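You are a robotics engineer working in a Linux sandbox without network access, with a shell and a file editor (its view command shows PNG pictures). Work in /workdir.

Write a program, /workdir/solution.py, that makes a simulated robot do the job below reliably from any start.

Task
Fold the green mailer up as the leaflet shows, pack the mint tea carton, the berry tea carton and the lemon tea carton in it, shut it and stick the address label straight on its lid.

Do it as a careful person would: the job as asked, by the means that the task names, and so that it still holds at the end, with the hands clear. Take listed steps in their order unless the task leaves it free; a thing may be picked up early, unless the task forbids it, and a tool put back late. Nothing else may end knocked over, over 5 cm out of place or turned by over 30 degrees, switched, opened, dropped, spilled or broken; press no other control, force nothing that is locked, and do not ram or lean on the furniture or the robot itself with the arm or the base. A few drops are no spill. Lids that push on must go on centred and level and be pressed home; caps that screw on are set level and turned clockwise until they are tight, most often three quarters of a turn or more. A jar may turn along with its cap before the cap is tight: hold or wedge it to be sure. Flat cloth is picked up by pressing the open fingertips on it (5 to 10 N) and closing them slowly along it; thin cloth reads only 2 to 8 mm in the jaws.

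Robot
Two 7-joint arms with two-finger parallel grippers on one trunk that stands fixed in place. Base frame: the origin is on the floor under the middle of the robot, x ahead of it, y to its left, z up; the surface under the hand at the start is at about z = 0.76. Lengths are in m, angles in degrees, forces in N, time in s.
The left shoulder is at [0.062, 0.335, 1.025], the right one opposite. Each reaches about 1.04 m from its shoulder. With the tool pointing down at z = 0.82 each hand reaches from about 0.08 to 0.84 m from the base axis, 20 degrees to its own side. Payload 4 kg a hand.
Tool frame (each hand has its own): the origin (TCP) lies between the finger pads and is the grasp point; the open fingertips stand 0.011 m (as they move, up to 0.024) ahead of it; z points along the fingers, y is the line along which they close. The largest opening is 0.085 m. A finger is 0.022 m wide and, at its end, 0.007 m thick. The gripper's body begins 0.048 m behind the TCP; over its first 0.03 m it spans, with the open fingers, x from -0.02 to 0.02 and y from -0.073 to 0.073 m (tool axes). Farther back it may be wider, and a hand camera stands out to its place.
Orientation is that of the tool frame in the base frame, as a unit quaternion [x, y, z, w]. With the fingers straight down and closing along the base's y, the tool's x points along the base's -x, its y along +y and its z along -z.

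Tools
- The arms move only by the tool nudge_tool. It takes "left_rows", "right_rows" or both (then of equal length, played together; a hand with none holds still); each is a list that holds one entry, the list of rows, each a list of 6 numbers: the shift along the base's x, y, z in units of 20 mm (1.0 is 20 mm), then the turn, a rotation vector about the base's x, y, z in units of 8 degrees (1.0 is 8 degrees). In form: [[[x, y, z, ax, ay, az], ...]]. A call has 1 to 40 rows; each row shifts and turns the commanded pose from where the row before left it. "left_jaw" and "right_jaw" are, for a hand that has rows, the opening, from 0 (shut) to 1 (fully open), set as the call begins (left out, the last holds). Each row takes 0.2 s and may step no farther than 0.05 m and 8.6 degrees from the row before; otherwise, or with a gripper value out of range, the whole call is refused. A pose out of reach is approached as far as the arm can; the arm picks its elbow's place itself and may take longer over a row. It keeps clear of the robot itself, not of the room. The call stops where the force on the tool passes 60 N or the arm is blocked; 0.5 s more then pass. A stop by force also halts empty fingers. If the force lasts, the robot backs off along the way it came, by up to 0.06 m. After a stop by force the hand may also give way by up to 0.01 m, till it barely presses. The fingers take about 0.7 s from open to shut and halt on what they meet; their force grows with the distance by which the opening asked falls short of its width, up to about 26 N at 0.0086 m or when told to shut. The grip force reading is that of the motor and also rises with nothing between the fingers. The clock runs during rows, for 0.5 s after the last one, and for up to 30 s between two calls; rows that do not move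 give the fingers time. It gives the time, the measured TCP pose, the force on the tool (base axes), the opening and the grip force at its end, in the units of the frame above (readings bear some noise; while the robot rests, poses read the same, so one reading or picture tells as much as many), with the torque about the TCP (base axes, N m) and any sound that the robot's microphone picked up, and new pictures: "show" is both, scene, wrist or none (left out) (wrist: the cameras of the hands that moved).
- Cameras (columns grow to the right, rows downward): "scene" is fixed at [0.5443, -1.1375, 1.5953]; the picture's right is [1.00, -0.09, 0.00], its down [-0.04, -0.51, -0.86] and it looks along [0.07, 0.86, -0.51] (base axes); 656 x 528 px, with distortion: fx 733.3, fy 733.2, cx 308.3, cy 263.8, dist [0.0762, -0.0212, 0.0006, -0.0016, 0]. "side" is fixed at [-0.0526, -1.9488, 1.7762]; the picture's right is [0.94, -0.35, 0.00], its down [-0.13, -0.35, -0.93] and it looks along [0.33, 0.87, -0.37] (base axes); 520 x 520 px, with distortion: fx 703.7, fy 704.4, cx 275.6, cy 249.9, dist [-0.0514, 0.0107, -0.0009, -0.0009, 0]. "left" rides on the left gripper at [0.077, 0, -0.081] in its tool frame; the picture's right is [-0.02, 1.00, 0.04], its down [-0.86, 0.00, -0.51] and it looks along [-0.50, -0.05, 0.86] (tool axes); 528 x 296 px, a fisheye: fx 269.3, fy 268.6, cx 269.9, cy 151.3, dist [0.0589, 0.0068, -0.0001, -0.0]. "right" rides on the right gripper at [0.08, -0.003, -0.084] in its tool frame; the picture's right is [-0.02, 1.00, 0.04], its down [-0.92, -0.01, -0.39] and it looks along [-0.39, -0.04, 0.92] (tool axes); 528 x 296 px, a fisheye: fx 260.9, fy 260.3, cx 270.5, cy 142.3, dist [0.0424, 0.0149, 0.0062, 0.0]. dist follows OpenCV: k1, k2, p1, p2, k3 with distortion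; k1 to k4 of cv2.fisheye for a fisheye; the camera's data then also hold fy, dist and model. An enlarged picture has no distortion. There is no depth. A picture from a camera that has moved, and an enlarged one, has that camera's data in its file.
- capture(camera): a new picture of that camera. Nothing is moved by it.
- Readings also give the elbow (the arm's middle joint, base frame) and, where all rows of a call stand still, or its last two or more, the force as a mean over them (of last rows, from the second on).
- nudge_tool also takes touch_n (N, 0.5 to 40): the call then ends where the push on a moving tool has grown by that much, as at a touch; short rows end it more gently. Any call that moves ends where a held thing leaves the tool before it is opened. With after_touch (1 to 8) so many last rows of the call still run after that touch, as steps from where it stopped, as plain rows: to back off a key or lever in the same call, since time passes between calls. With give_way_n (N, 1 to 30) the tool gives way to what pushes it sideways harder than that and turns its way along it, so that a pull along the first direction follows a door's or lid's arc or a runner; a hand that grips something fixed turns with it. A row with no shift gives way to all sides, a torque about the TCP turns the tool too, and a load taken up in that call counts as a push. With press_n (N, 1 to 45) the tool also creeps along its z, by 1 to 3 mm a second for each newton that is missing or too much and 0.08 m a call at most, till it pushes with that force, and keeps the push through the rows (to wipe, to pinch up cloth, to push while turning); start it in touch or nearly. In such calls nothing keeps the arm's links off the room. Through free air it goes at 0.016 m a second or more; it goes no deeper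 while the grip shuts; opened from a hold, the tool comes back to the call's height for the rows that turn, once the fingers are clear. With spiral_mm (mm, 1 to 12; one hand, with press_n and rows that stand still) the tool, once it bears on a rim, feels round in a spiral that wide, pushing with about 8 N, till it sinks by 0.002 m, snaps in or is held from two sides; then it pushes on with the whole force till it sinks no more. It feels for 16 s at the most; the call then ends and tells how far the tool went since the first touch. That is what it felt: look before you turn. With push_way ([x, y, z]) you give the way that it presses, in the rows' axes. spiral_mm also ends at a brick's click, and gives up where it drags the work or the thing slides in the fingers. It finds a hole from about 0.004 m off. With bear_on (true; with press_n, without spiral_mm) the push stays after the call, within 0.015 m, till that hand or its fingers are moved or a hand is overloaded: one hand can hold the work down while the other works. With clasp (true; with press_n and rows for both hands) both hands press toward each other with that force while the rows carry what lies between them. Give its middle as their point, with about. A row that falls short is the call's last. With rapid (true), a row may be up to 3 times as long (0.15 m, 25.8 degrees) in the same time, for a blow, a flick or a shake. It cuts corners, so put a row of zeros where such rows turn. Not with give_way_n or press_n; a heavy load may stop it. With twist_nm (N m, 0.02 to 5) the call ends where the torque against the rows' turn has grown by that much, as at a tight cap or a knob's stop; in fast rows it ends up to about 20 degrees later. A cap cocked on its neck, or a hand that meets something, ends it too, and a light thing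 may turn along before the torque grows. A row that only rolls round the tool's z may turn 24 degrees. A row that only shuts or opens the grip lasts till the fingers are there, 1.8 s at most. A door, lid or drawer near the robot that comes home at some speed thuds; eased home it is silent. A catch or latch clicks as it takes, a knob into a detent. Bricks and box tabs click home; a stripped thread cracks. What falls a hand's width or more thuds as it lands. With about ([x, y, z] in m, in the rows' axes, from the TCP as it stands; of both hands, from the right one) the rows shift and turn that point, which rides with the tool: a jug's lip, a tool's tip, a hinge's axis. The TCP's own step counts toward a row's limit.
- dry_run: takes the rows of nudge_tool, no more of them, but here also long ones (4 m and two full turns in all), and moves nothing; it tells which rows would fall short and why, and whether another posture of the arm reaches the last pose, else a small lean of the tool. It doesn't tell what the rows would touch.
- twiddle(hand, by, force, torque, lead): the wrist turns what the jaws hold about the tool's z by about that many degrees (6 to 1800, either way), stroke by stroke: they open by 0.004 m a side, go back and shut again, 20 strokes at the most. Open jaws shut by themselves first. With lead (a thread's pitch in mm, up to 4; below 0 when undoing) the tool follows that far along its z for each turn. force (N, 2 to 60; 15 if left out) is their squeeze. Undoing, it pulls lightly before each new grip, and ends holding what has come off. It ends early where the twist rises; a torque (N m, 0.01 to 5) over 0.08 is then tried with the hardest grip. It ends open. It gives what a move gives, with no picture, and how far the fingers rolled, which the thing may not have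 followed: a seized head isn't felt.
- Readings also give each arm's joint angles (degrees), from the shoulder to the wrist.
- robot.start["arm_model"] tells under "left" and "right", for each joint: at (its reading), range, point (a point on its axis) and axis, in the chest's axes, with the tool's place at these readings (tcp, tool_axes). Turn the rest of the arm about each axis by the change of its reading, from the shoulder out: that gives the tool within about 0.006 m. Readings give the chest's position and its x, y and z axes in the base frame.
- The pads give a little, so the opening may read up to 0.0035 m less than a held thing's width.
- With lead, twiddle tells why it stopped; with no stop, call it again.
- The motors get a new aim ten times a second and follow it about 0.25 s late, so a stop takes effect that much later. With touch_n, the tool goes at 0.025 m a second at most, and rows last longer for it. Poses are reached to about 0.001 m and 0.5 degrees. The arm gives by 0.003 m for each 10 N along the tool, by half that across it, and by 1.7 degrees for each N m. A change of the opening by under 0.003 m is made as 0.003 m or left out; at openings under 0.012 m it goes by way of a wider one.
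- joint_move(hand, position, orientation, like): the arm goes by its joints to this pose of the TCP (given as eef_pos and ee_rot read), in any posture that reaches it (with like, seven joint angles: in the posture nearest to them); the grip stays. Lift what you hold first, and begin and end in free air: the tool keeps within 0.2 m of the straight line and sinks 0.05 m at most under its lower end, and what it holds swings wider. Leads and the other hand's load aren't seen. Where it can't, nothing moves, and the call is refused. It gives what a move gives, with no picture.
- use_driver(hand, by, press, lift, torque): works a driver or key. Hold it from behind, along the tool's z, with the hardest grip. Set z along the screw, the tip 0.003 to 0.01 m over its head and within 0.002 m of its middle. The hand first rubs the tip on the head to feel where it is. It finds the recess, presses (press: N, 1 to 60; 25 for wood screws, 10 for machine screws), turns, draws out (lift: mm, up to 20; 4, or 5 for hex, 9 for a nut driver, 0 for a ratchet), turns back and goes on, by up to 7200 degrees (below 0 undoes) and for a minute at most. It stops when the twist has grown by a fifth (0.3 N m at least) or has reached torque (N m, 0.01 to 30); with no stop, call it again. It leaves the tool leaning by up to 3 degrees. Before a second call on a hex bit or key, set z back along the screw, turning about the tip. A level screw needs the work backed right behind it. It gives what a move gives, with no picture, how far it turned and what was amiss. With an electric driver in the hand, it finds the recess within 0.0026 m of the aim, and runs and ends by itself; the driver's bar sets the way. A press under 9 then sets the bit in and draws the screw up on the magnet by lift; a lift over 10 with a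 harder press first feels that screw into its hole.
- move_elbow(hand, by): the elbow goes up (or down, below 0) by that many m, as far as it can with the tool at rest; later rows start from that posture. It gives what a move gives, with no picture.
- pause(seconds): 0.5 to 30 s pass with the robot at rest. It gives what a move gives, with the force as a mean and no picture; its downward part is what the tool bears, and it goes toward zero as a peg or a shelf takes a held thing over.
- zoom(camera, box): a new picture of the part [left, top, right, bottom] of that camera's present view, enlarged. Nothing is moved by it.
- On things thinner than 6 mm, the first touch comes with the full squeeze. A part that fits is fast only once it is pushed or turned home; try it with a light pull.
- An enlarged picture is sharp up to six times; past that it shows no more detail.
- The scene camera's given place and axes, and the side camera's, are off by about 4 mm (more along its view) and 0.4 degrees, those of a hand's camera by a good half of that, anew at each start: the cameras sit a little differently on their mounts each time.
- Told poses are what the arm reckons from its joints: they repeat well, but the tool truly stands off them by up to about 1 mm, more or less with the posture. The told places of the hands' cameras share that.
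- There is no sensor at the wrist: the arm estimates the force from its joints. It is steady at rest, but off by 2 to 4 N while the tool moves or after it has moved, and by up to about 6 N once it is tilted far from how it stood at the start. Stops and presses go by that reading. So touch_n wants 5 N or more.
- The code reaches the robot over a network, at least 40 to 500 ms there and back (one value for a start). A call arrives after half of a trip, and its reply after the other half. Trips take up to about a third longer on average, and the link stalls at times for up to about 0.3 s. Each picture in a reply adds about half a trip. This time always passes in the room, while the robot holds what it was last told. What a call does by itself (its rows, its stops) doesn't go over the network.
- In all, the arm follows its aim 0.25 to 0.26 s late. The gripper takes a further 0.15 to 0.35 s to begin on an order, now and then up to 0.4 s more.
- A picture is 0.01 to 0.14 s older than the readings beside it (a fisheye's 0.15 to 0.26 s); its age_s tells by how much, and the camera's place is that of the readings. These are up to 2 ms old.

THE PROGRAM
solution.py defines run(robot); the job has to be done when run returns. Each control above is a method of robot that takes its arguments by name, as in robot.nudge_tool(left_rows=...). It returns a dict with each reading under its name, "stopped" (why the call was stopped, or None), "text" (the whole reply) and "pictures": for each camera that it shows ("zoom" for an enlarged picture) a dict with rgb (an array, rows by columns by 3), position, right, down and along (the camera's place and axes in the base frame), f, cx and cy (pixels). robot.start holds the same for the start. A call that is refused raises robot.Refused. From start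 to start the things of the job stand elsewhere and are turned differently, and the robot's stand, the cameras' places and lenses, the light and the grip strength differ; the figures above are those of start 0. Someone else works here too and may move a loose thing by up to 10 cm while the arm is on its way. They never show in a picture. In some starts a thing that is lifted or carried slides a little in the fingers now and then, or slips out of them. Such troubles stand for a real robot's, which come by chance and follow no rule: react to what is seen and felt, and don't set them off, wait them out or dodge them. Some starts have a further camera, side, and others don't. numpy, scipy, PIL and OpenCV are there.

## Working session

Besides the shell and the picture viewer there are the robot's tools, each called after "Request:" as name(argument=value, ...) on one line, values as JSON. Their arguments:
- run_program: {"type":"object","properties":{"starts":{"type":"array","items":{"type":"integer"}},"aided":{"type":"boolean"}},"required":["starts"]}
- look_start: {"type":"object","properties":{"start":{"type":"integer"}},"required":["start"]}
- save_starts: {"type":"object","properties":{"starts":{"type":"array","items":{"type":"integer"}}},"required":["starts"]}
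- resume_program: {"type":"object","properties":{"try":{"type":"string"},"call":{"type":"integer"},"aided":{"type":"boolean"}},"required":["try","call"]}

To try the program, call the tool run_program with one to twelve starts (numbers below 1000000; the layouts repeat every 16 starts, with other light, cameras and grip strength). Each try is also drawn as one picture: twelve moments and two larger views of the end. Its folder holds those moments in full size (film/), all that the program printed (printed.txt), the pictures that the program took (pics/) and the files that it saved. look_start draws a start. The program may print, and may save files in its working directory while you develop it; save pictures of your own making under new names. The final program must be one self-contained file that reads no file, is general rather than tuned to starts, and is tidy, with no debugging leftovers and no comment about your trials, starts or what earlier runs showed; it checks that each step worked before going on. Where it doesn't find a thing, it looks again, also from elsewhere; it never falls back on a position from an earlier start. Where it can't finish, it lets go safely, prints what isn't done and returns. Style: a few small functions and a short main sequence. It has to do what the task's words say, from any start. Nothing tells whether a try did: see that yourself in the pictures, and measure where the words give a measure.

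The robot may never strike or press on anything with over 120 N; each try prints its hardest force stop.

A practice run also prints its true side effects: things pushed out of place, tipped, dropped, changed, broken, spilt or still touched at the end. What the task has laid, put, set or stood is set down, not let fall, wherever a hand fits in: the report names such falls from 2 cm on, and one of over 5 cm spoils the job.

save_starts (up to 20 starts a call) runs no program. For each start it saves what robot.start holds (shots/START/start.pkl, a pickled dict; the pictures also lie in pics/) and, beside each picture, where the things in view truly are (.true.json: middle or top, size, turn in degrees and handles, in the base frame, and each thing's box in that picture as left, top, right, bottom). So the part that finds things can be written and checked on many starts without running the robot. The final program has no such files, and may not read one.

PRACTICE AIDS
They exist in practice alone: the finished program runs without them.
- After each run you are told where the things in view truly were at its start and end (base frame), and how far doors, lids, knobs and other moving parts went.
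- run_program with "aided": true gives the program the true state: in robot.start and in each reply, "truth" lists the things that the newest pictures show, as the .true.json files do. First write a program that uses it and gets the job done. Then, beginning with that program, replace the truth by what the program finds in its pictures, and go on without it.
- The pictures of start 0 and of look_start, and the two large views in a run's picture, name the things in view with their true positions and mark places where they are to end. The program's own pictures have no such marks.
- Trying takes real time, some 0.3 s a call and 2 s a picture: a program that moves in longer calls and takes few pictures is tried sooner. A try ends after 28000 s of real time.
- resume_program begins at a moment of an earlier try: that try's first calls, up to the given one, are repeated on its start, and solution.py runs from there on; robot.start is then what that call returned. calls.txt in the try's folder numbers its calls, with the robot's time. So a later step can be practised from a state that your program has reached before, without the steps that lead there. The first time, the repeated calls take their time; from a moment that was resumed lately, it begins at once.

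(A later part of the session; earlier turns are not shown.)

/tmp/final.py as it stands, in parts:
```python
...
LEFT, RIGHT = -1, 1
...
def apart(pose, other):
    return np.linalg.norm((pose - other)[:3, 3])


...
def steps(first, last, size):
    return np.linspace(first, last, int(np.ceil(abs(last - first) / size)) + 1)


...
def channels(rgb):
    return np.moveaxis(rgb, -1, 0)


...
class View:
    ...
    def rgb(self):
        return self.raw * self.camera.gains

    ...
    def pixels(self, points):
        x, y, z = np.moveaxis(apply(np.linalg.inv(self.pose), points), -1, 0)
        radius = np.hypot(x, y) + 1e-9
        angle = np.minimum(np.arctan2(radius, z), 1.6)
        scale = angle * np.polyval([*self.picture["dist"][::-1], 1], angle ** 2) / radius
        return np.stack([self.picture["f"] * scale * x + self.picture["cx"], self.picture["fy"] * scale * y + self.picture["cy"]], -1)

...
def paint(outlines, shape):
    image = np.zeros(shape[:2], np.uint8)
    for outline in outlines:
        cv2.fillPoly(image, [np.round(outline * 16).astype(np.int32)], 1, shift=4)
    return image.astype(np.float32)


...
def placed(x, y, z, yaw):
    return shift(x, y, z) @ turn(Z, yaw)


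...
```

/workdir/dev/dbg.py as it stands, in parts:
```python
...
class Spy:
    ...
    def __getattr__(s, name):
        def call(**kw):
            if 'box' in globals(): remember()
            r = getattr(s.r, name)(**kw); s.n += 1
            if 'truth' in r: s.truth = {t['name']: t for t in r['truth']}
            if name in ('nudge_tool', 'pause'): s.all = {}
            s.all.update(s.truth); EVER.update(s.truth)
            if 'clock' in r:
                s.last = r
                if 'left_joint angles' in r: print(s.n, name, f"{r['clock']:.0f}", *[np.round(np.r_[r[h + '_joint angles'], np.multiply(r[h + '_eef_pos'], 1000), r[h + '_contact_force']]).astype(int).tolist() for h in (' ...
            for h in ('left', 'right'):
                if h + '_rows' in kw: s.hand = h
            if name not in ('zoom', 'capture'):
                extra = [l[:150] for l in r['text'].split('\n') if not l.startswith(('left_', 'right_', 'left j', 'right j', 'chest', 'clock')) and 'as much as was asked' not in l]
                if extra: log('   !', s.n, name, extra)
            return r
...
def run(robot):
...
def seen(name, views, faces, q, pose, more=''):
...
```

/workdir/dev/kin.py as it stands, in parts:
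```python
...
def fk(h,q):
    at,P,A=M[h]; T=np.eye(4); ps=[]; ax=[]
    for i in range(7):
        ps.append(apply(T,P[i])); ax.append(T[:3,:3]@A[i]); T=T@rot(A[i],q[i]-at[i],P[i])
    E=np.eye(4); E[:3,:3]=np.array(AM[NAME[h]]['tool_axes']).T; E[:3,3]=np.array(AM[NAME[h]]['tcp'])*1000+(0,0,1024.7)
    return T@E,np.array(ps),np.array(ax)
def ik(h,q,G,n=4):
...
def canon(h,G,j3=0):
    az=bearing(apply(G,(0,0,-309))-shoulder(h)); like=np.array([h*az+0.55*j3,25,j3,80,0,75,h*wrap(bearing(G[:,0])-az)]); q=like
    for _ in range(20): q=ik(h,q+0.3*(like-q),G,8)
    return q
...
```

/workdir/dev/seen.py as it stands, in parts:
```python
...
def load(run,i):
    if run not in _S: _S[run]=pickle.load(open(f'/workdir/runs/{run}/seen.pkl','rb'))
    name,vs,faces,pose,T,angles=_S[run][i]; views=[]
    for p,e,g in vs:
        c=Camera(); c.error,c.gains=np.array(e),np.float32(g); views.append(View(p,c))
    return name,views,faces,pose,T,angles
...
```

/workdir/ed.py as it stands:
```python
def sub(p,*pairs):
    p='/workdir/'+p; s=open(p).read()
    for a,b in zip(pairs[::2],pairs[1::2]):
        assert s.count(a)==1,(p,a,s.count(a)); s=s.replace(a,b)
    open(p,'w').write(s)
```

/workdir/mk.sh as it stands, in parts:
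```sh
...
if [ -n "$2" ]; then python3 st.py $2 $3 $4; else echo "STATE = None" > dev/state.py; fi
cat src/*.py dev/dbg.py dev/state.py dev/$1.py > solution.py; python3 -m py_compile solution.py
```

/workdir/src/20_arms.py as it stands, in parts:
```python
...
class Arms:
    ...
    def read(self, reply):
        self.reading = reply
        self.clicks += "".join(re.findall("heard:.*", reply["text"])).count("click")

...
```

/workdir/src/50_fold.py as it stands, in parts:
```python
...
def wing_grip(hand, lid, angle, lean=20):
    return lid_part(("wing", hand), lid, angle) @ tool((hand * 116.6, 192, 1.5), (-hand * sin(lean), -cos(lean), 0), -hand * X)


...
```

```bash
cd /workdir && python3 - <<'EOF'
from ed import sub
sub('dev/dbg.py', "'chest', 'clock'))", "'chest', 'clock', 'stops so far'))")
EOF
grep -v "stops so far: 1'\]$" runs/062_start4021/log.txt | awk '/#2[6-9][0-9]|#3[0-9][0-9]|RETRY|TROUBLE/' | cut -c1-170 | head -70; sed -n '/^35[0-9] /,/^372 /p' runs/062_start4021/joints.txt | cut -c1-200
```

```text
#261 [26] see berry t q=0.75 [-381.9  145.    25.7   32.1]  [73.2 40.2]
#263 down 18.7 l F(-0,-0,1) e(0,0,0) w58.4   
#265 grasped 49.8 20.2 l F(-1,-0,-1) e(-0,-0,0) w49.3   
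#268 [27] see mailer q=0.92 [518.1  36.4 767.8 -89.3]  lid=-26 | 
#269 beside l F(-1,1,0) e(0,-0,-0) w49.3   
#273 set [ 1.5  5.2 43.4] l F(-1,1,0) e(0,0,0) w49.3   
#278 [28] see berry t q=0.90 [  3.4   6.1  37.9 -89.7]  [73.7 44.8]
#281 [29] see lemon t q=0.00 [-420.8  174.4   25.   -50.7]  [71. 40.]
#284 [30] see lemon t q=0.00 [-277.    76.5   25.   -50.7]  [71. 40.]
#287 [31] see lemon t q=0.00 [-449.3  366.7   25.   -50.7]  [71. 40.]
#290 [32] see lemon t q=0.97 [-323.2  -22.8   25.1   20. ]  [71.6 40.9]
#293 [33] see lemon t q=0.00 [-191.5  -54.5   25.1  -60. ]  [71. 40.]
#296 [34] see lemon t q=0.00 [-19.2 -94.8  25.  -50.7]  [71. 40.]
   RETRY pick_carton the lemon tea carton was not found
#299 [35] see lemon t q=0.00 [-552.8  176.    25.   -50.7]  [71. 40.]
#302 [36] see lemon t q=0.00 [-389.8  174.    25.   -50.7]  [71. 40.]
#305 [37] see lemon t q=0.00 [-341.6  347.3   25.   -50.7]  [71. 40.]
#308 [38] see lemon t q=0.94 [-322.7  -22.8   25.1   19.8]  [71.3 40.7]
#311 [39] see lemon t q=0.00 [-191.1  -57.5   25.1  -60.2]  [71. 40.]
#314 [40] see lemon t q=0.00 [-110.  -153.7   25.   -50.7]  [71. 40.]
   RETRY pick_carton the lemon tea carton was not found
#317 [41] see lemon t q=0.00 [-360.9  -66.4   25.   -40.7]  [71. 40.]
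#320 [42] see lemon t q=0.00 [-224.2  219.8   25.   -50.7]  [71. 40.]
#323 [43] see lemon t q=0.00 [-488.6  346.2   25.   -50.7]  [71. 40.]
#326 [44] see lemon t q=0.94 [-323.6  -22.8   25.    20.2]  [70.8 40.8]
#329 [45] see lemon t q=0.73 [-318.9  -23.7   25.8   19.5]  [72.8 44.8]
#331 down 18.3 l F(-0,3,1) e(0,0,0) w57.0   
#333 grasped 49.5 24.6 l F(-0,1,2) e(0,0,0) w49.7   
#336 [46] see mailer q=0.91 [517.2  36.4 767.8 -89.3]  lid=-27 | 
#337 beside l F(0,-0,-1) e(-0,1,-0) w49.7   
#341 set [-0.   4.2 61.5] l F(-1,1,1) e(0,0,0) w49.7   
#346 [47] see lemon t q=0.85 [ -0.2   4.4  54.5 -88.2]  [73.8 39.5]
#351 [48] see mailer q=0.85 [517.7  39.9 767.8 -89.6]  lid=-28 | 
#354 taken r F(4,1,-2) e(0,-0,-0) w2.8   
#355 lid r F(2,3,-1) e(-1,0,1) w3.2   
#357 tuck l F(0,5,2) e(1,1,3) w0.0   
#359 free l F(-0,2,-1) e(-1,-2,-2) w0.0   
#362 taken l F(0,1,0) e(-0,0,1) w3.2   
#367 taken r F(1,1,0) e(1,0,-1) w2.8   
#368 wings r F(3,3,-1) e(1,1,-0) w2.8   
   TROUBLE shut_lid a hand could not get where it had to
#379 [49] see mailer q=0.62 [576.7  -1.9 767.8 -88.5]  lid=90 tuck=90 Lw=90 Rw=90 | 
#379 [50] see mailer q=0.32 [576.7  -2.7 767.8 -88.6]  lid=27 tuck=68 Lw=45 Rw=45 | 
#379 [51] see mailer q=0.44 [576.6  -3.  767.8 -88.6]  lid=-31 tuck=45 Lw=-4 Rw=-1 | 
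#380 astride l F(-1,-1,2) e(1,-0,0) w49.7   
#383 pinned [84.1 12.9 70.2] r F(0,2,28) e(0,0,0) w0.0   
#384 in l F(-0,4,-2) e(0,1,-0) w50.0   
#385 down l F(-1,2,1) e(-1,-0,-1) w50.0   
#386 pressed [ -9.6 -35.7  32.4] l F(-1,2,-1) e(0,0,0) w50.0   
   TROUBLE shut_lid the lid did not come down on the walls
#393 [52] see mailer q=0.00 [572.1  -2.  767.8 -87.2]  lid=90 tuck=90 Lw=90 Rw=90 | 
#393 [53] see mailer q=0.00 [572.1  -2.  767.8 -87.2]  lid=90 tuck=90 Lw=90 Rw=90 | 
#393 [54] see mailer q=0.00 [572.1  -2.  767.8 -87.2]  lid=90 tuck=90 Lw=90 Rw=90 | 
#393 [55] see mailer q=0.68 [649.7 -47.4 767.8 -90.5]  lid=90 tuck=90 Lw=90 Rw=90 | 
#393 [56] see mailer q=0.68 [649.7 -47.4 767.8 -90.5]  lid=90 tuck=90 Lw=90 Rw=90 | 
#393 [57] see mailer q=0.68 [649.7 -47.4 767.8 -90.5]  lid=90 tuck=90 Lw=90 Rw=90 | 
#394 astride l F(-1,1,0) e(0,1,0) w50.0   
#397 pinned [87.2  2.3 38.9] r F(-1,3,11) e(0,0,0) w0.0   
#398 in l F(-0,1,-2) e(-0,-1,1) w50.0   
#399 down l F(-1,1,-1) e(-0,0,-1) w50.0   
   TROUBLE shut_lid the lid did not come down on the walls
   TROUBLE shut_lid the lid did not come down on the walls
352 nudge_tool 804 [-11, 22, -18, 92, -14, 66, -90, 497, 208, 1007, 1, 1, -1] [-30, 85, -79, 66, -2, 60, 65, 642, -68, 969, 2, -2, 0]
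353 nudge_tool 808 [-11, 22, -18, 92, -14, 66, -90, 497, 208, 1007, 1, 1, -1] [-32, 92, -77, 75, 2, 52, 70, 605, -48, 899, 1, -4, -1]
354 nudge_tool 810 [-11, 22, -18, 92, -14, 66, -90, 497, 208, 1007, 1, 1, -1] [-32, 92, -77, 75, 2, 52, 70, 605, -48, 899, 1, -4, -2]
355 nudge_tool 812 [-11, 22, -18, 92, -14, 66, -90, 497, 208, 1007, 1, 1, -1] [-36, 92, -80, 86, 8, 41, 82, 582, -48, 907, 3, -2, -1]
356 nudge_tool 816 [-7, 46, -38, 60, -2, 70, -19, 635, 78, 1006, 1, 1, -2] [-36, 92, -81, 86, 8, 41, 83, 582, -48, 907, 3, -1, -1]
357 nudge_tool 820 [-14, 38, -42, 84, -5, 54, -18, 551, 76, 976, 5, 0, 2] [-36, 92, -80, 86, 9, 42, 83, 579, -46, 906, 0, 0, -2]
358 pause 826 [-13, 38, -42, 84, -4, 54, -18, 551, 77, 976, 4, 0, 2] [-36, 92, -80, 86, 9, 42, 83, 579, -46, 906, 0, 0, -2]
359 nudge_tool 829 [-30, 23, -49, 96, -14, 61, -10, 463, 138, 1039, 2, 0, -1] [-36, 92, -80, 86, 8, 41, 83, 582, -48, 907, 2, -2, -1]
360 nudge_tool 834 [-20, 52, -58, 66, 21, 79, 60, 590, 179, 965, 1, 1, 0] [-36, 92, -80, 86, 9, 41, 83, 582, -48, 907, 2, -2, -1]
361 nudge_tool 837 [-19, 54, -56, 70, 21, 74, 59, 584, 166, 929, 2, 0, 0] [-36, 92, -80, 86, 8, 41, 83, 582, -48, 907, 2, -2, -1]
362 nudge_tool 838 [-19, 54, -57, 70, 21, 74, 60, 584, 166, 930, 1, 0, 0] [-36, 92, -80, 86, 8, 41, 83, 582, -48, 907, 3, -2, -1]
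363 nudge_tool 840 [-19, 54, -56, 70, 21, 74, 60, 585, 166, 930, 2, 0, 0] [-36, 92, -80, 86, 8, 41, 83, 582, -48, 907, 2, -2, -1]
364 nudge_tool 840 [-19, 54, -56, 70, 21, 74, 60, 584, 166, 930, 2, 0, 1] [-39, 92, -80, 86, 8, 43, 83, 581, -68, 908, 2, -1, 0]
365 nudge_tool 843 [-19, 54, -56, 70, 22, 74, 60, 584, 166, 930, 2, 0, 1] [-11, 54, -59, 62, 23, 79, 54, 591, -98, 966, 2, -1, 2]
366 nudge_tool 846 [-19, 54, -56, 70, 22, 74, 60, 584, 166, 930, 2, 0, 1] [-10, 56, -57, 66, 24, 74, 53, 586, -85, 928, 1, -1, 1]
367 nudge_tool 847 [-19, 54, -56, 70, 21, 74, 60, 584, 166, 930, 2, 0, 1] [-10, 56, -57, 66, 24, 74, 53, 586, -85, 928, 2, -1, 0]
368 nudge_tool 852 [21, 24, -14, 103, 28, 40, -54, 524, 115, 931, 0, 4, 3] [30, 30, -14, 94, 30, 46, -61, 524, -36, 929, 3, -3, -1]
369 nudge_tool 861 [74, 36, 38, 124, -54, -18, 8, 541, 77, 896, 3, 0, 1] [86, 44, 60, 124, 20, -8, -71, 542, -74, 895, 2, 0, -1]
370 nudge_tool 862 [73, 36, 38, 124, -54, -18, 8, 542, 77, 895, 3, 0, 0] [86, 44, 59, 124, 20, -8, -71, 542, -75, 895, 2, 0, 0]
371 nudge_tool 863 [73, 36, 38, 124, -54, -18, 8, 542, 77, 895, 3, 0, -1] [93, 40, 64, 126, 20, -4, -70, 512, -74, 921, 2, 1, 0]
372 nudge_tool 864 [73, 36, 38, 124, -54, -18, 8, 542, 77, 895, 2, 0, -2] [93, 40, 64, 126, 20, -4, -70, 513, -74, 921, 2, 1, 0]
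```

```bash
cd /workdir && cat dev/seen.py dev/why.py; cat dev/kin.py
```

```text
exec(open('/workdir/dev/off.py').read())
_S={}
def load(run,i):
    if run not in _S: _S[run]=pickle.load(open(f'/workdir/runs/{run}/seen.pkl','rb'))
    name,vs,faces,pose,T,angles=_S[run][i]; views=[]
    for p,e,g in vs:
        c=Camera(); c.error,c.gains=np.array(e),np.float32(g); views.append(View(p,c))
    return name,views,faces,pose,T,angles
if __name__=='__main__' and 'seen.py' in __import__('sys').argv[0]:
    import sys; ims=[]
    for a in sys.argv[2:]:
        run,i=a.split(':'); name,views,faces,*_=load(run.replace('s','_start'),int(i)); ims+=[overlay(v,faces,float(sys.argv[1])) for v in views]
    mont(ims,2)
import sys
exec(open('/workdir/dev/seen.py').read())
src=open('/workdir/src/40_vision.py').read(); src=src[src.index('def match_edges'):src.index('def refine')].replace('def match_edges','def me2').replace('    return index,','    return points,rim,index,'); exec(src)
ims=[]
for a in sys.argv[2:]:
    run,i=a.split(':'); name,views,faces,*_=load(run.replace('s','_start'),int(i)); s=float(sys.argv[1])
    for v in views:
        pts,rim,index,n,off,_=me2(v,green,faces,3); g=np.abs((pts[index]*n).sum(1)-off)<2; ok=np.zeros(len(pts),bool); ok[index[g]]=1
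        im=v.picture['rgb'].copy(); im[green(v.rgb)]=im[green(v.rgb)]//2+np.uint8([0,100,0]); im=cv2.resize(im,None,fx=s,fy=s)
        for p,r,o in zip(pts,rim,ok):
            if r: cv2.circle(im,tuple(np.int32(p*s)),1+(not o),(0,0,255) if o else (255,0,0),-1)
        ims.append(im)
mont(ims,2)
exec(open('/workdir/dev/fake.py').read())
import pickle
AM=pickle.load(open('/workdir/shots/0/start.pkl','rb'))['arm_model']
JR=np.array(AM['left']['range'])
def rot(ax,d,p):
    K=np.array([[0,-ax[2],ax[1]],[ax[2],0,-ax[0]],[-ax[1],ax[0],0]]); R=np.eye(3)+sin(d)*K+(1-cos(d))*K@K
    T=np.eye(4); T[:3,:3]=R; T[:3,3]=p-R@p; return T
M={h:(np.array(AM[NAME[h]]['at']),np.array(AM[NAME[h]]['point'])*1000+(0,0,1024.7),np.array([unit(a) for a in AM[NAME[h]]['axis']])) for h in NAME}
def fk(h,q):
    at,P,A=M[h]; T=np.eye(4); ps=[]; ax=[]
    for i in range(7):
        ps.append(apply(T,P[i])); ax.append(T[:3,:3]@A[i]); T=T@rot(A[i],q[i]-at[i],P[i])
    E=np.eye(4); E[:3,:3]=np.array(AM[NAME[h]]['tool_axes']).T; E[:3,3]=np.array(AM[NAME[h]]['tcp'])*1000+(0,0,1024.7)
    return T@E,np.array(ps),np.array(ax)
def ik(h,q,G,n=4):
    for _ in range(n):
        T,ps,ax=fk(h,q); J=np.vstack([np.cross(ax,(T[:3,3]-ps)/1000).T,ax.T])
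        e=np.r_[(G-T)[:3,3]/1000,Rotation.from_matrix(G[:3,:3]@T[:3,:3].T).as_rotvec()]
        if np.linalg.norm(e)<3e-4: break
        free=np.ones(7)
        for _ in range(3):
            d=np.degrees((J*free).T@np.linalg.solve((J*free)@J.T+1e-4*np.eye(6),e)); bad=(q+d<JR[:,0]-1e-6)|(q+d>JR[:,1]+1e-6)
            if not (bad&(free>0)).any(): break
            free[bad]=0
        q=q+d
    return q
def canon(h,G,j3=0):
    az=bearing(apply(G,(0,0,-309))-shoulder(h)); like=np.array([h*az+0.55*j3,25,j3,80,0,75,h*wrap(bearing(G[:,0])-az)]); q=like
    for _ in range(20): q=ik(h,q+0.3*(like-q),G,8)
    return q
KREC=[]
class KinArms(FakeArms):
    def __init__(s):
        super().__init__(); s.q={}; s.aim={h:tool((500,-h*165,975),leaning(-h*Y,20),-h*Y) for h in NAME}
        for h in NAME: s.settle(h)
    def settle(s,h,swivel=None): s.setq(h,canon(h,s.aim[h],SWIVEL if swivel is None else swivel))
    def setq(s,h,q): s.q[h]=q; s.reading[NAME[h]+'_joint angles']=q
    route=Arms.route; travel=Arms.travel
    def move_both(s,paths,stride=30,**k):
        if k.get('jaw') is not None: JAW.update(dict.fromkeys(paths,k['jaw']))
        f=sys._getframe(1); names=[]
        while f and len(names)<8: names.append(f.f_code.co_name); f=f.f_back
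        step=next((n for n in names if n not in('move','go','both','travel','take','rise','press','<lambda>','grip','pinch')),'?')
        for st in s.track(paths,30):
            for h in paths: s.setq(h,ik(h,s.q[h],st[h]))
            KREC.append((step+('*' if 'travel' in names else ''),list(paths),dict(s.q),dict(JAW),box.pose,dict(box.angles)))
        s.aim=dict(s.aim); s.aim.update({h:p[-1] for h,p in paths.items() if len(p)})
        return k.get("touch_n",99)<10
def chain(h,q):
    T,ps,_=fk(h,q); return np.vstack([np.linspace(ps[1],ps[3],12),np.linspace(ps[3],ps[5],10),np.linspace(ps[5],apply(T,(0,0,-150)),6)])
SWIVEL=0
def ksim(x,y,fn,full=False):
    global arms,box
    KREC.clear(); box=Mailer(); box.pose=placed(x,y,760,-90); box.home=(x,y); box.clearance=lambda p:18-abs(p[:,1].mean()-y); arms=KinArms(); fn()
    segs=[]
    for step,hs,q,*_ in KREC:
        if not segs or segs[-1][0]!=(step,hs): segs.append([(step,hs),[]])
        segs[-1][1].append(q)
    for (step,hs),qs in segs:
        out=''
        for h in hs:
            Q=np.array([q[h] for q in qs]); m=np.minimum(Q-JR[:,0],JR[:,1]-Q)
            out+=''.join(f' {NAME[h][0]}j{i+1}={Q[m[:,i].argmin(),i]:.0f}' for i in range(7) if m[:,i].min()<(8 if i!=3 else 5))
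            if full or Q[:,2].max()>60 or Q[:,2].min()<-110: out+=f' {NAME[h][0]}j3={Q[:,2].min():.0f}..{Q[:,2].max():.0f}'
            if full: out+=f' {Q[-1]}'
        C=[(chain(LEFT,q[LEFT]),chain(RIGHT,q[RIGHT])) for q in qs[::2]+qs[-1:]]
        d=min(np.linalg.norm(a[:,None]-b,axis=2).min() for a,b in C)
        if d<150: out+=f' gap={d:.0f}'
        if out: print('  ',step,out)
```

```bash
cd /workdir && python3 dev/seen.py 1 062s4021:29 062s4021:30 062s4021:32 062s4021:33 062s4021:39 062s4021:45; cat dev/off.py; for r in runs/062_* runs/057_*; do echo $r $(grep -n "wings r" $r/log.txt | tail -1 | cut -d' ' -f1 | cut -d'#' -f2); n=$(grep "wings r" $r/log.txt | tail -1 | cut -d' ' -f1 | cut -d'#' -f2); grep -E "^($((n-2))|$((n-1))|$n) " $r/joints.txt | python3 -c "
import sys,re
for l in sys.stdin:
    a=re.findall(r'\[(.*?)\]',l); print('   ',[eval(x)[:7] for x in a])"; done
```

```text
import glob,pickle,json,time
for f in sorted(glob.glob('/workdir/src/[1-4]*.py')): exec(open(f).read())
np.set_printoptions(precision=1,suppress=True,linewidth=200)
def truth(n):
    T={}
    for f in glob.glob(f'/workdir/shots/{n}/pics/*.true.json'):
        d=json.load(open(f)); d=d if isinstance(d,list) else d.get('things',d)
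        for t in d: T[t['name']]=t
    return T
def tpose(T):
    m=T['green mailer']; return placed(m['centre'][0]*1000,m['centre'][1]*1000,m['foot_top_z'][0]*1000,m['yaw'])
def mk(pics,mounts): return [View(p[NAME[h]],mounts[h]) for p in pics for h in NAME if NAME[h] in p]
def overlay(view,faces,s=2):
    im=cv2.resize(view.picture['rgb'],None,fx=s,fy=s,interpolation=cv2.INTER_CUBIC)
    for f in faces: cv2.polylines(im,[np.int32((view.pixels(f)+.5)*s*16-8)],True,(255,0,0),1,cv2.LINE_AA,4)
    return im
def mont(ims,c,name='/workdir/pics/a.png'):
    ims=list(ims)+[ims[0]*0]*(-len(ims)%c); cv2.imwrite(name,np.vstack([np.hstack(ims[i:i+c]) for i in range(0,len(ims),c)])[...,::-1])
runs/062_start1025 312
    [(-8, 59, -62, 64, 30, 74, 47), (-24, 57, -65, 71, 30, 76, 56)]
    [(29, 33, -20, 91, 34, 48, -66), (10, 25, -24, 106, 35, 38, -57)]
    [(42, 53, -16, 131, 126, 79, -175), (43, 52, -15, 131, 126, 78, -175)]
runs/062_start2019 325
    [(-22, 59, -68, 70, 32, 77, 53), (-11, 56, -59, 67, 25, 72, 51)]
    [(11, 27, -28, 104, 38, 41, -62), (30, 30, -15, 95, 31, 45, -63)]
    [(42, 52, -16, 131, 125, 78, -175), (43, 52, -15, 131, 126, 78, -175)]
runs/062_start3028 312
    [(-17, 60, -68, 67, 33, 77, 51), (-17, 58, -66, 70, 31, 74, 49)]
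    [(16, 29, -28, 99, 37, 45, -64), (19, 28, -24, 99, 36, 45, -66)]
    [(44, 51, -14, 131, 124, 76, -175), (44, 50, -13, 131, 125, 76, -175)]
runs/062_start4021 368
    [(-19, 54, -56, 70, 22, 74, 60), (-10, 56, -57, 66, 24, 74, 53)]
    [(-19, 54, -56, 70, 21, 74, 60), (-10, 56, -57, 66, 24, 74, 53)]
    [(21, 24, -14, 103, 28, 40, -54), (30, 30, -14, 94, 30, 46, -61)]
runs/062_start5016 337
    [(-23, 59, -68, 71, 32, 76, 53), (-9, 58, -60, 66, 27, 74, 50)]
    [(10, 26, -28, 104, 37, 41, -61), (29, 32, -17, 93, 32, 46, -64)]
    [(44, 52, -14, 131, 125, 78, -176), (44, 52, -14, 131, 125, 77, -175)]
runs/062_start6026 329
    [(-17, 59, -68, 68, 32, 77, 51), (-17, 58, -65, 70, 30, 74, 50)]
    [(16, 29, -28, 100, 38, 45, -65), (19, 29, -25, 99, 36, 45, -65)]
    [(45, 51, -13, 131, 125, 76, -176), (45, 51, -13, 131, 124, 76, -175)]
runs/062_start7019 317
    [(-24, 58, -68, 71, 32, 76, 54), (-9, 57, -59, 66, 26, 72, 50)]
    [(10, 26, -27, 106, 38, 40, -62), (30, 32, -16, 93, 32, 46, -64)]
    [(43, 52, -15, 131, 126, 78, -176), (42, 52, -16, 131, 126, 79, -175)]
runs/062_start8029 338
    [(-16, 57, -60, 71, 27, 72, 54), (-15, 56, -57, 70, 24, 71, 56)]
    [(24, 28, -16, 101, 31, 40, -60), (28, 28, -12, 101, 29, 39, -59)]
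    [(70, 54, 21, 132, -50, -56, -16), (98, 76, 65, 132, -8, -29, -74)]
runs/057_start18 316
    [(-30, 59, -68, 71, 32, 79, 60), (-1, 58, -56, 61, 26, 73, 46)]
    [(0, 23, -29, 110, 35, 36, -52), (38, 36, -14, 84, 30, 51, -66)]
    [(43, 53, -16, 131, 125, 79, -175), (98, 76, 67, 132, -4, -29, -78)]
runs/057_start22 318
    [(-2, 61, -64, 60, 33, 76, 43), (-29, 58, -66, 70, 30, 79, 62)]
    [(33, 38, -22, 83, 37, 54, -71), (1, 22, -26, 110, 32, 36, -49)]
    [(45, 52, -13, 130, 124, 76, -175), (41, 52, -17, 132, 126, 79, -175)]
runs/057_start23 313
    [(-18, 60, -68, 70, 34, 75, 49), (-14, 56, -57, 69, 24, 72, 55)]
    [(17, 30, -27, 101, 39, 43, -67), (28, 28, -12, 100, 29, 40, -59)]
    [(42, 55, -17, 131, 126, 81, -176), (100, 82, 72, 132, 7, -29, -93)]
runs/057_start25 344
    [(-23, 60, -69, 72, 34, 76, 53), (-11, 58, -60, 68, 28, 72, 50)]
    [(11, 27, -27, 105, 38, 40, -61), (30, 32, -16, 95, 32, 44, -65)]
    [(42, 54, -16, 130, 126, 80, -176), (99, 77, 68, 133, -2, -30, -81)]
runs/057_start30 320
    [(-26, 60, -68, 72, 33, 76, 55), (-8, 59, -62, 66, 30, 73, 47)]
    [(9, 26, -26, 107, 37, 38, -60), (30, 34, -19, 91, 34, 47, -67)]
    [(42, 54, -16, 131, 126, 80, -175), (42, 54, -17, 130, 126, 80, -175)]
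runs/057_start31 316
    [(-19, 59, -68, 70, 33, 76, 50), (-16, 59, -66, 69, 32, 75, 49)]
    [(15, 28, -27, 101, 38, 43, -64), (20, 30, -24, 98, 36, 45, -66)]
    [(43, 52, -15, 131, 126, 78, -176), (44, 52, -14, 131, 125, 77, -176)]
runs/057_start32 311
    [(-24, 59, -68, 71, 32, 77, 55), (-9, 57, -59, 67, 26, 72, 48)]
    [(9, 26, -27, 105, 36, 39, -58), (31, 32, -16, 92, 32, 47, -66)]
    [(42, 53, -16, 131, 126, 79, -175), (42, 53, -16, 131, 125, 79, -175)]
```

View /workdir/pics/a.png

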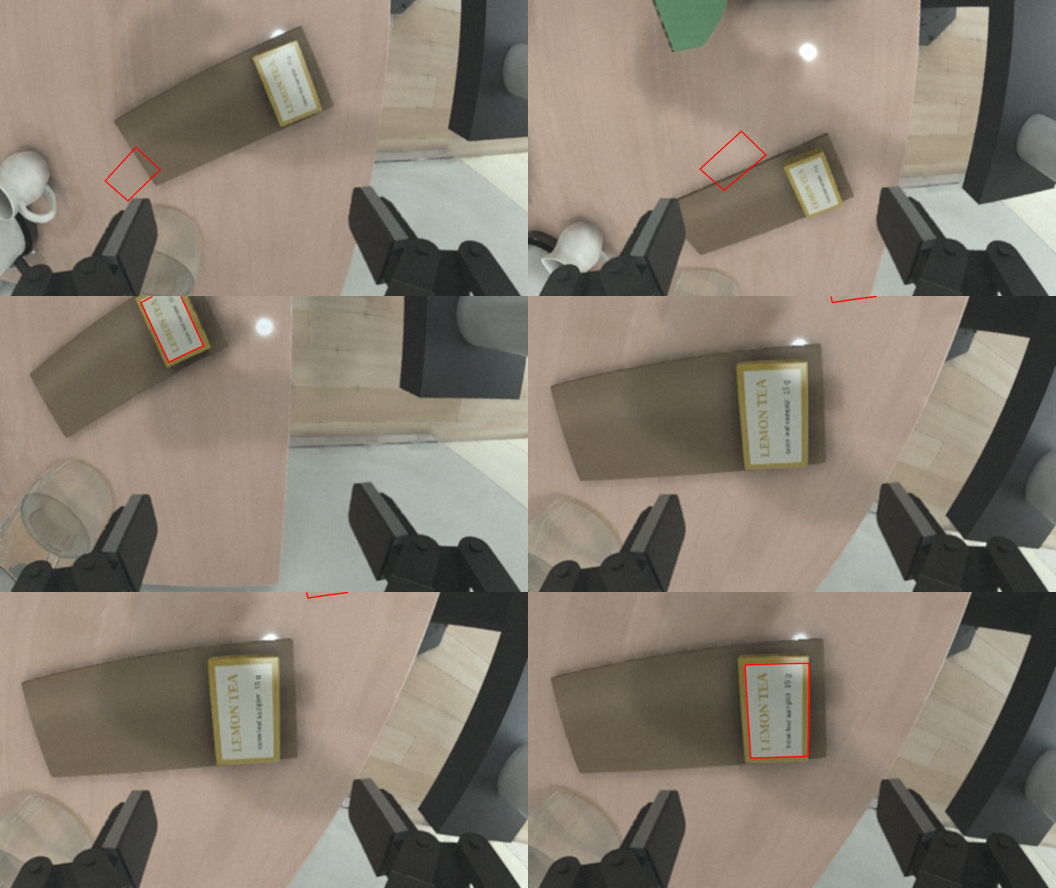

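```bash
cd /workdir && cat > /tmp/t.py <<'EOF'
exec(open('/workdir/dev/seen.py').read())
for i in (29,30,32,33,39,45):
    name,views,faces,pose,T,ang=load('062_start4021',i); v=views[0]; rgb=v.rgb
    hues,sat,_=channels(cv2.cvtColor(rgb,cv2.COLOR_RGB2HSV)); least=rgb.min(axis=2); p99=np.percentile(least,99)
    frame=(np.abs((hues-48+180)%360-180)<18)&(sat>0.42)
    print(i,'gains',v.camera.gains,'p99',p99)
    for k in (.25,.35,.45,.55,.65,.75):
        for blob in cv2.findContours(np.uint8(least>k*p99),cv2.RETR_LIST,cv2.CHAIN_APPROX_SIMPLE)[0]:
            a=-cv2.contourArea(blob,True)
            if 150<a<20000:
                inner=paint([cv2.convexHull(blob)],frame.shape); ring=cv2.dilate(inner,np.ones((7,7)))>inner
                if frame[ring].mean()>0.03: print('   ',k,a,round(frame[ring].mean(),2),np.percentile(hues[ring],[20,50,80]),np.percentile(sat[ring],[20,50,80]).round(2).tolist())
EOF
python3 /tmp/t.py | cut -c1-150
```

```text
29 gains [1. 1. 1.] p99 201.17671
    0.55 2772.0 0.03 [50.1 52.7 54.2] [0.22, 0.32, 0.38]
    0.65 2583.0 0.03 [51.9 53.8 56.3] [0.23, 0.31, 0.38]
30 gains [1. 1. 1.] p99 210.48236
    0.55 1648.0 0.12 [50.1 52.8 54.4] [0.31, 0.37, 0.41]
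    0.65 1542.0 0.08 [51.7 53.6 56.6] [0.28, 0.37, 0.41]
    0.75 1426.5 0.04 [52.6 54.9 61.9] [0.22, 0.33, 0.4]
32 gains [1. 1. 1.] p99 197.29276
    0.45 2462.5 0.59 [52.  53.2 54.2] [0.39, 0.43, 0.45]
    0.55 2342.0 0.54 [52.5 53.7 55.5] [0.37, 0.42, 0.45]
    0.65 2226.0 0.45 [53.  54.6 58.6] [0.29, 0.41, 0.45]
    0.75 992.0 0.23 [ 53.7  60.8 117.1] [0.08, 0.25, 0.42]
33 gains [1. 1. 1.] p99 177.59041
    0.55 5342.0 0.36 [52.  53.5 54.6] [0.33, 0.4, 0.44]
    0.65 5130.5 0.32 [52.8 54.  55.8] [0.3, 0.39, 0.44]
    0.75 4901.5 0.27 [53.2 54.4 58. ] [0.26, 0.38, 0.44]
39 gains [1. 1. 1.] p99 185.60872
    0.45 5634.0 0.36 [50.6 52.9 53.9] [0.32, 0.4, 0.46]
    0.55 5343.0 0.37 [52.1 53.3 54.6] [0.34, 0.4, 0.45]
    0.65 5116.5 0.36 [52.7 53.7 55.7] [0.31, 0.4, 0.45]
    0.75 4896.0 0.3 [53.1 54.4 58.3] [0.25, 0.38, 0.44]
45 gains [1. 1. 1.] p99 165.00189
    0.45 5629.0 0.43 [51.2 52.9 53.9] [0.32, 0.41, 0.46]
    0.55 5365.5 0.42 [52.1 53.4 54.6] [0.34, 0.41, 0.46]
    0.65 5119.0 0.41 [52.8 53.9 55.8] [0.31, 0.4, 0.46]
    0.75 4896.0 0.34 [53.2 54.5 58.1] [0.26, 0.37, 0.45]
```

```bash
cd /workdir && nproc && cat > dev/evalcarton.py <<'EOF'
exec(open('/workdir/dev/seen.py').read())
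import os,sys
from multiprocessing import Pool
HUE={'mint':(170,52),'berry':(302,65),'lemon':(48,18)}
def job(run):
    out=[]
    S=pickle.load(open(f'/workdir/runs/{run}/seen.pkl','rb'))
    for i,s in enumerate(S):
        if 'carton' not in s[0]: continue
        name,views,faces,pose,T,ang=load(run,i); v=views[0]; rgb=v.rgb; n=name.split()[0]; hue,lee=HUE[n]
        hues,sat,_=channels(cv2.cvtColor(rgb,cv2.COLOR_RGB2HSV)); least=rgb.min(axis=2); p99=np.percentile(least,99)
        true=paint([v.pixels(faces[0])],least.shape); okh=np.abs((hues-hue+180)%360-180)<lee
        ths=(.2,.25,.3,.42) if n=='lemon' else (.05,.07,.09,.12)
        best=np.zeros(4); false=np.zeros(4); hs=None
        for k in (.25,.35,.45,.55,.65,.75):
            for blob in cv2.findContours(np.uint8(least>k*p99),cv2.RETR_LIST,cv2.CHAIN_APPROX_SIMPLE)[0]:
                a=-cv2.contourArea(blob,True)
                if 150<a<20000:
                    inner=paint([cv2.convexHull(blob)],least.shape); ring=cv2.dilate(inner,np.ones((7,7)))>inner
                    sh=np.array([(okh&(sat>t))[ring].mean() for t in ths]); iou=(inner*true).sum()/np.maximum(inner,true).sum()
                    if iou>0.7:
                        if sh[0]>=best[0]: hs=(np.median(hues[ring]),np.median(sat[ring]))
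                        best=np.maximum(best,sh)
                    elif iou<0.02 and a>500: false=np.maximum(false,sh)
        if hs: out.append((n,run[:3]+'s'+run[9:]+':%d'%i,best,false,hs))
    return out
runs=[os.path.basename(d) for d in sorted(glob.glob('/workdir/runs/0[5-9]*_start*')) if os.path.basename(d)>='052' and os.path.exists(d+'/seen.pkl')]
R=sum(Pool(4).map(job,runs),[])
np.set_printoptions(precision=2)
for n in HUE:
    r=[x for x in R if x[0]==n]; B=np.array([x[2] for x in r]); F=np.array([x[3] for x in r]); H=np.array([x[4] for x in r])
    print(n,len(r),'hue',np.percentile(H[:,0],[0,5,50,95,100]),'sat',np.percentile(H[:,1],[0,5,50,100]))
    print('  true min',B.min(0),'5%',np.percentile(B,5,axis=0),'n false>.4',(F>.4).sum(0),[x[1] for x in r if x[3][1]>.4][:8], 'weak',[x[1] for x in r if x[2][2]<.55][:8])
EOF
time python3 dev/evalcarton.py
```

```text
2
mint 91 hue [148.91 153.62 168.67 189.47 197.12] sat [0.22 0.23 0.3  0.45]
  true min [0.77 0.77 0.77 0.74] 5% [0.87 0.87 0.86 0.83] n false>.4 [46 43 35 29] ['052s16:20', '052s16:21', '052s16:23', '052s20:27', '052s25:30', '053s17:20', '053s17:21', '053s17:23'] weak []
berry 92 hue [278.15 286.95 319.82 330.28 335.58] sat [0.15 0.18 0.27 0.39]
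  true min [0.7  0.69 0.66 0.59] 5% [0.86 0.86 0.85 0.77] n false>.4 [20 16 12  4] ['052s20:28', '053s20:24', '054s19:25', '054s19:26', '054s19:28', '054s29:25', '054s29:28', '056s30:24'] weak []
lemon 93 hue [36.09 39.32 46.8  54.77 56.52] sat [0.39 0.43 0.54 0.66]
  true min [0.87 0.81 0.71 0.43] 5% [0.96 0.93 0.87 0.58] n false>.4 [56 51 38 11] ['052s20:33', '052s20:34', '052s20:37', '053s20:28', '053s20:29', '053s20:31', '053s22:31', '053s22:33'] weak []
real	0m6.977s
user	0m10.864s
sys	0m1.600s
```

```bash
cd /workdir && grep -B3 -A3 RETRY runs/062_start5016/log.txt | cut -c1-130; grep -B5 -A9 RETRY runs/062_start6026/log.txt | cut -c1-130;  grep -B4 -A4 "RETRY pack" runs/062_start8029/log.txt | cut -c1-130; grep -A6 -m1 "label f" runs/062_start8029/log.txt | cut -c1-130
```

```text
#249 [25] see berry t q=0.75 [-342.3 -102.7   24.1   32.3]  [70.4 36.5]
#251 down -2.3 l F(0,0,1) e(0,0,0) w56.3   
#253 grasped 47.9 1.4 l F(-2,1,3) e(-1,0,1) w42.9   
   RETRY pick_carton the fingers missed the berry tea carton
#258 [26] see berry t q=0.90 [-323.1  -78.5   24.7   31.9]  [69.8 37.3]
#261 [27] see berry t q=0.81 [-325.1  -80.    23.8   31.1]  [66.7 36.5]
#263 down 2.6 l F(-0,-0,2) e(0,0,0) w53.2   
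#265 grasped 45.3 16.8 l F(-0,1,2) e(-0,0,0) w44.0   
   RETRY pick_carton the fingers missed the berry tea carton
#270 [28] see berry t q=0.85 [-322.3  -79.    24.9   32.2]  [69.8 41.6]
#273 [29] see berry t q=1.00 [-325.4  -79.    24.    31.3]  [66.5 36.3]
#275 down 2.5 l F(1,-1,3) e(0,0,0) w53.2   
#277 grasped 45.2 16.5 l F(0,0,3) e(0,0,0) w44.0   
   RETRY pick_carton the fingers missed the berry tea carton
   RETRY pack_carton the fingers missed the berry tea carton
#280 [30] see mailer q=0.93 [519.9  48.6 761.  -89.4]  lid=-29 | 
#281 beside l F(-0,-0,-0) e(1,-1,1) w44.0   
#285 set [-0.9  4.  55.2] l F(-0,0,0) e(0,0,0) w44.0   
#269 [29] see lemon t q=1.00 [-300.9  207.1   24.2   41.8]  [67.5 37.2]
#271 down 15.5 l F(-1,-0,2) e(0,0,0) w54.4   
#273 grasped 45.9 15.4 l F(-1,-1,1) e(-0,-0,-0) w45.6   
#276 [30] see mailer q=0.92 [516.9   3.3 766.3 -90.5]  lid=-27 | 
   ! 277 nudge_tool ['stopped in row 26 (left hand): the held thing left the tool; the commanded pose is now the measured one']
   RETRY pack_carton something slipped out of the fingers
#282 [31] see lemon t q=0.00 [-433.9  214.3   25.   -49.5]  [71. 40.]
#285 [32] see lemon t q=1.00 [-237.7   27.1   24.3  -74.9]  [66.  36.9]
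#288 [33] see lemon t q=1.00 [-241.2   24.8   23.3  -75.1]  [65.7 36.1]
#290 down 22.2 l F(-3,1,1) e(0,0,0) w53.2   
#292 grasped 44.7 23.9 l F(-2,1,-0) e(-0,-0,0) w45.2   
#295 [34] see mailer q=0.93 [516.8   3.2 766.3 -90.5]  lid=-27 | 
#296 beside l F(-1,1,1) e(0,-0,0) w45.2   
#300 set [-0.1  3.8 59.7] l F(-1,1,1) e(0,0,0) w45.2   
#305 [35] see lemon t q=0.83 [ -0.    6.4  54.  -89.3]  [67.5 45.1]
#283 down 14.4 l F(-1,-1,1) e(0,0,0) w53.3   
#285 grasped 45.3 16.5 l F(-0,-1,3) e(0,0,0) w43.9   
#288 [31] see mailer q=0.97 [516.1   0.6 751.1 -89.9]  lid=-27 | 
   ! 289 nudge_tool ['stopped in row 12 (left hand): the held thing left the tool; the commanded pose is now the measured one']
   RETRY pack_carton something slipped out of the fingers
#294 [32] see lemon t q=0.98 [-318.8  -61.2   24.7  -88.9]  [68.3 40.2]
#297 [33] see lemon t q=0.96 [-318.4  -63.2   23.5  -89.5]  [64.9 34.8]
#299 down 14.1 l F(-0,0,1) e(0,0,0) w52.6   
#301 grasped 44.2 33.2 l F(-1,-1,2) e(-0,-0,0) w46.4   
#372 [40] see label f q=0.46 [357.4 -28.5  60.2  32. ]  [120.1 105.2]
#375 [41] see address q=0.70 [287.7   9.1  75.  -50.3]  [50. 70.]
#378 [42] see address q=0.31 [ 398.7   41.9   75.  -139.7]  [50. 70.]
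#390 [43] see label f q=0.47 [357.8 -23.7  60.2  29.4]  [120.3 105. ]
#393 [44] see address q=0.75 [295.3  15.2  75.  -50.2]  [50. 70.]
#396 [45] see address q=0.30 [ 398.4   42.2   75.  -140.4]  [50. 70.]
#408 [46] see label f q=0.60 [352.3 -34.6  61.2  39.8]  [119.4 104.7]
```

```bash
cd /workdir && cat > /tmp/k.py <<'EOF'
exec(open('/workdir/dev/kin.py').read())
def elbow_to(h,q,G,z):
    for _ in range(200):
        e=fk(h,q)[1][3][2]
        if abs(e-z)<2: break
        d=np.zeros(7); d[2]=-np.clip((e-z)/8,-2,2); q=ik(h,q+d,G,6)
    return q
for z in (1265,1240,1210,1180,1150):
  for x,y in ((520,-110),(520,0),(520,40),(520,110)):
    h=RIGHT; P=placed(x,y,765,-90); G=P@wing_grip(h,-8,0); q=elbow_to(h,canon(h,G,-60),G,z); q0=q.copy(); Q=[]
    for s in np.linspace((-8,0),(0,91),24): q=ik(h,q,P@wing_grip(h,*s)); Q.append(q)
    q1=q.copy()
    for p in np.linspace((x,y),(575,0),12): q=ik(h,q,placed(*p,765,-90)@wing_grip(h,0,91)); Q.append(q)
    for l in steps(0,47,1.5): G=placed(575,0,765,-90)@wing_grip(h,l,91); q=ik(h,q,G); Q.append(q)
    Q=np.array(Q); print(z,y,q0,q1,q,'minj6 %.0f'%Q[:,5].min(),'elbow',fk(h,q)[1][3],'wrist',fk(h,q)[1][5],'err %.1f'%apart(fk(h,q)[0],G))
EOF
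python3 /tmp/k.py | sed 's/\. / /g; s/  */ /g'; python3 dev/seen.py 1 062s8029:42 062s8029:45
```

```text
1265 -110 [-28 56 -62 71 26 77 63.] [ 5 22 -22 109 29 36 -48.] [ 42 52 -17 131 125 78 -174.] minj6 19 elbow [ 309 -116 1288.] wrist [244 -74 983.] err 0.0
1265 0 [-15 56 -59 68 25 74 55.] [ 23 28 -17 99 31 42 -59.] [ 42 51 -16 131 125 78 -174.] minj6 15 elbow [ 306 -114 1289.] wrist [244 -74 983.] err 0.0
1265 40 [-10 56 -57 66 24 73 52.] [ 30 30 -14 94 29 45 -61.] [ 43 51 -15 131 125 77 -174.] minj6 10 elbow [ 303 -112 1290.] wrist [244 -74 983.] err 0.0
1265 110 [ 0 56 -50 60 19 72 51.] [ 41 35 -7 84 25 50 -62.] [ 103 86 79 133 23 -31 -109.] minj6 -31 elbow [ -22 82 1048.] wrist [244 -74 983.] err 0.0
1240 -110 [-30 60 -70 70 34 80 58.] [ -2 24 -33 108 37 38 -54.] [ 44 51 -14 131 125 77 -175.] minj6 29 elbow [ 300 -109 1291.] wrist [244 -74 983.] err 0.0
1240 0 [-17 60 -69 68 34 76 49.] [ 16 30 -29 99 39 45 -66.] [ 42 51 -16 131 125 78 -174.] minj6 27 elbow [ 306 -114 1289.] wrist [244 -74 983.] err 0.0
1240 40 [-12 60 -67 66 33 76 47.] [ 22 32 -27 94 38 48 -68.] [ 44 51 -14 131 125 77 -175.] minj6 26 elbow [ 300 -109 1291.] wrist [244 -74 983.] err 0.0
1240 110 [ -3 60 -62 60 30 75 45.] [ 33 37 -21 84 35 53 -69.] [ 43 51 -16 131 125 77 -174.] minj6 22 elbow [ 304 -112 1289.] wrist [244 -74 983.] err 0.0
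1210 -110 [-31 64 -79 70 42 84 53.] [-11 28 -46 108 46 43 -62.] [ 40 52 -19 131 125 80 -173.] minj6 38 elbow [ 316 -121 1286.] wrist [244 -74 983.] err 0.0
1210 0 [-19 64 -78 68 42 80 44.] [ 7 33 -42 98 48 50 -73.] [ 41 52 -18 131 125 79 -173.] minj6 37 elbow [ 314 -120 1286.] wrist [244 -74 983.] err 0.0
1210 40 [-14 64 -77 66 42 79 41.] [ 14 35 -40 94 48 53 -75.] [ 41 52 -17 131 125 79 -173.] minj6 36 elbow [ 311 -117 1287.] wrist [244 -74 983.] err 0.0
1210 110 [ -4 64 -73 60 41 79 39.] [ 25 40 -36 84 46 58 -76.] [ 44 51 -14 131 125 77 -175.] minj6 34 elbow [ 300 -109 1291.] wrist [244 -74 983.] err 0.0
1180 -110 [-31 69 -88 70 49 88 48.] [-18 33 -59 108 56 49 -70.] [ 32 55 -30 131 126 88 -167.] minj6 47 elbow [ 355 -152 1267.] wrist [244 -74 983.] err 0.0
1180 0 [-19 69 -87 68 50 85 40.] [ 1 38 -56 98 57 57 -80.] [ 32 55 -30 131 126 88 -167.] minj6 47 elbow [ 355 -153 1266.] wrist [244 -74 983.] err 0.0
1180 40 [-14 69 -86 66 51 84 37.] [ 7 40 -54 93 57 60 -81.] [ 32 55 -30 131 126 88 -167.] minj6 47 elbow [ 355 -152 1267.] wrist [244 -74 983.] err 0.0
1180 110 [ -5 69 -83 60 51 83 34.] [ 18 45 -51 83 57 65 -83.] [ 33 55 -29 131 126 87 -168.] minj6 46 elbow [ 351 -149 1269.] wrist [244 -74 983.] err 0.0
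1150 -110 [-31 73 -95 70 56 92 45.] [-23 41 -72 108 65 59 -77.] [ 26 60 -40 130 127 95 -162.] minj6 58 elbow [ 388 -180 1242.] wrist [244 -74 983.] err 0.0
1150 0 [-19 73 -95 68 58 89 36.] [ -4 45 -69 98 66 66 -85.] [ 25 60 -41 130 127 96 -161.] minj6 59 elbow [ 392 -183 1238.] wrist [244 -74 983.] err 0.0
1150 40 [-14 73 -94 66 58 88 34.] [ 2 47 -67 93 67 69 -87.] [ 25 60 -41 130 127 96 -161.] minj6 59 elbow [ 392 -184 1237.] wrist [244 -74 983.] err 0.0
1150 110 [ -5 73 -92 60 59 88 31.] [ 13 51 -65 83 67 74 -88.] [ 25 60 -41 130 127 96 -161.] minj6 60 elbow [ 393 -184 1237.] wrist [244 -74 983.] err 0.0
```

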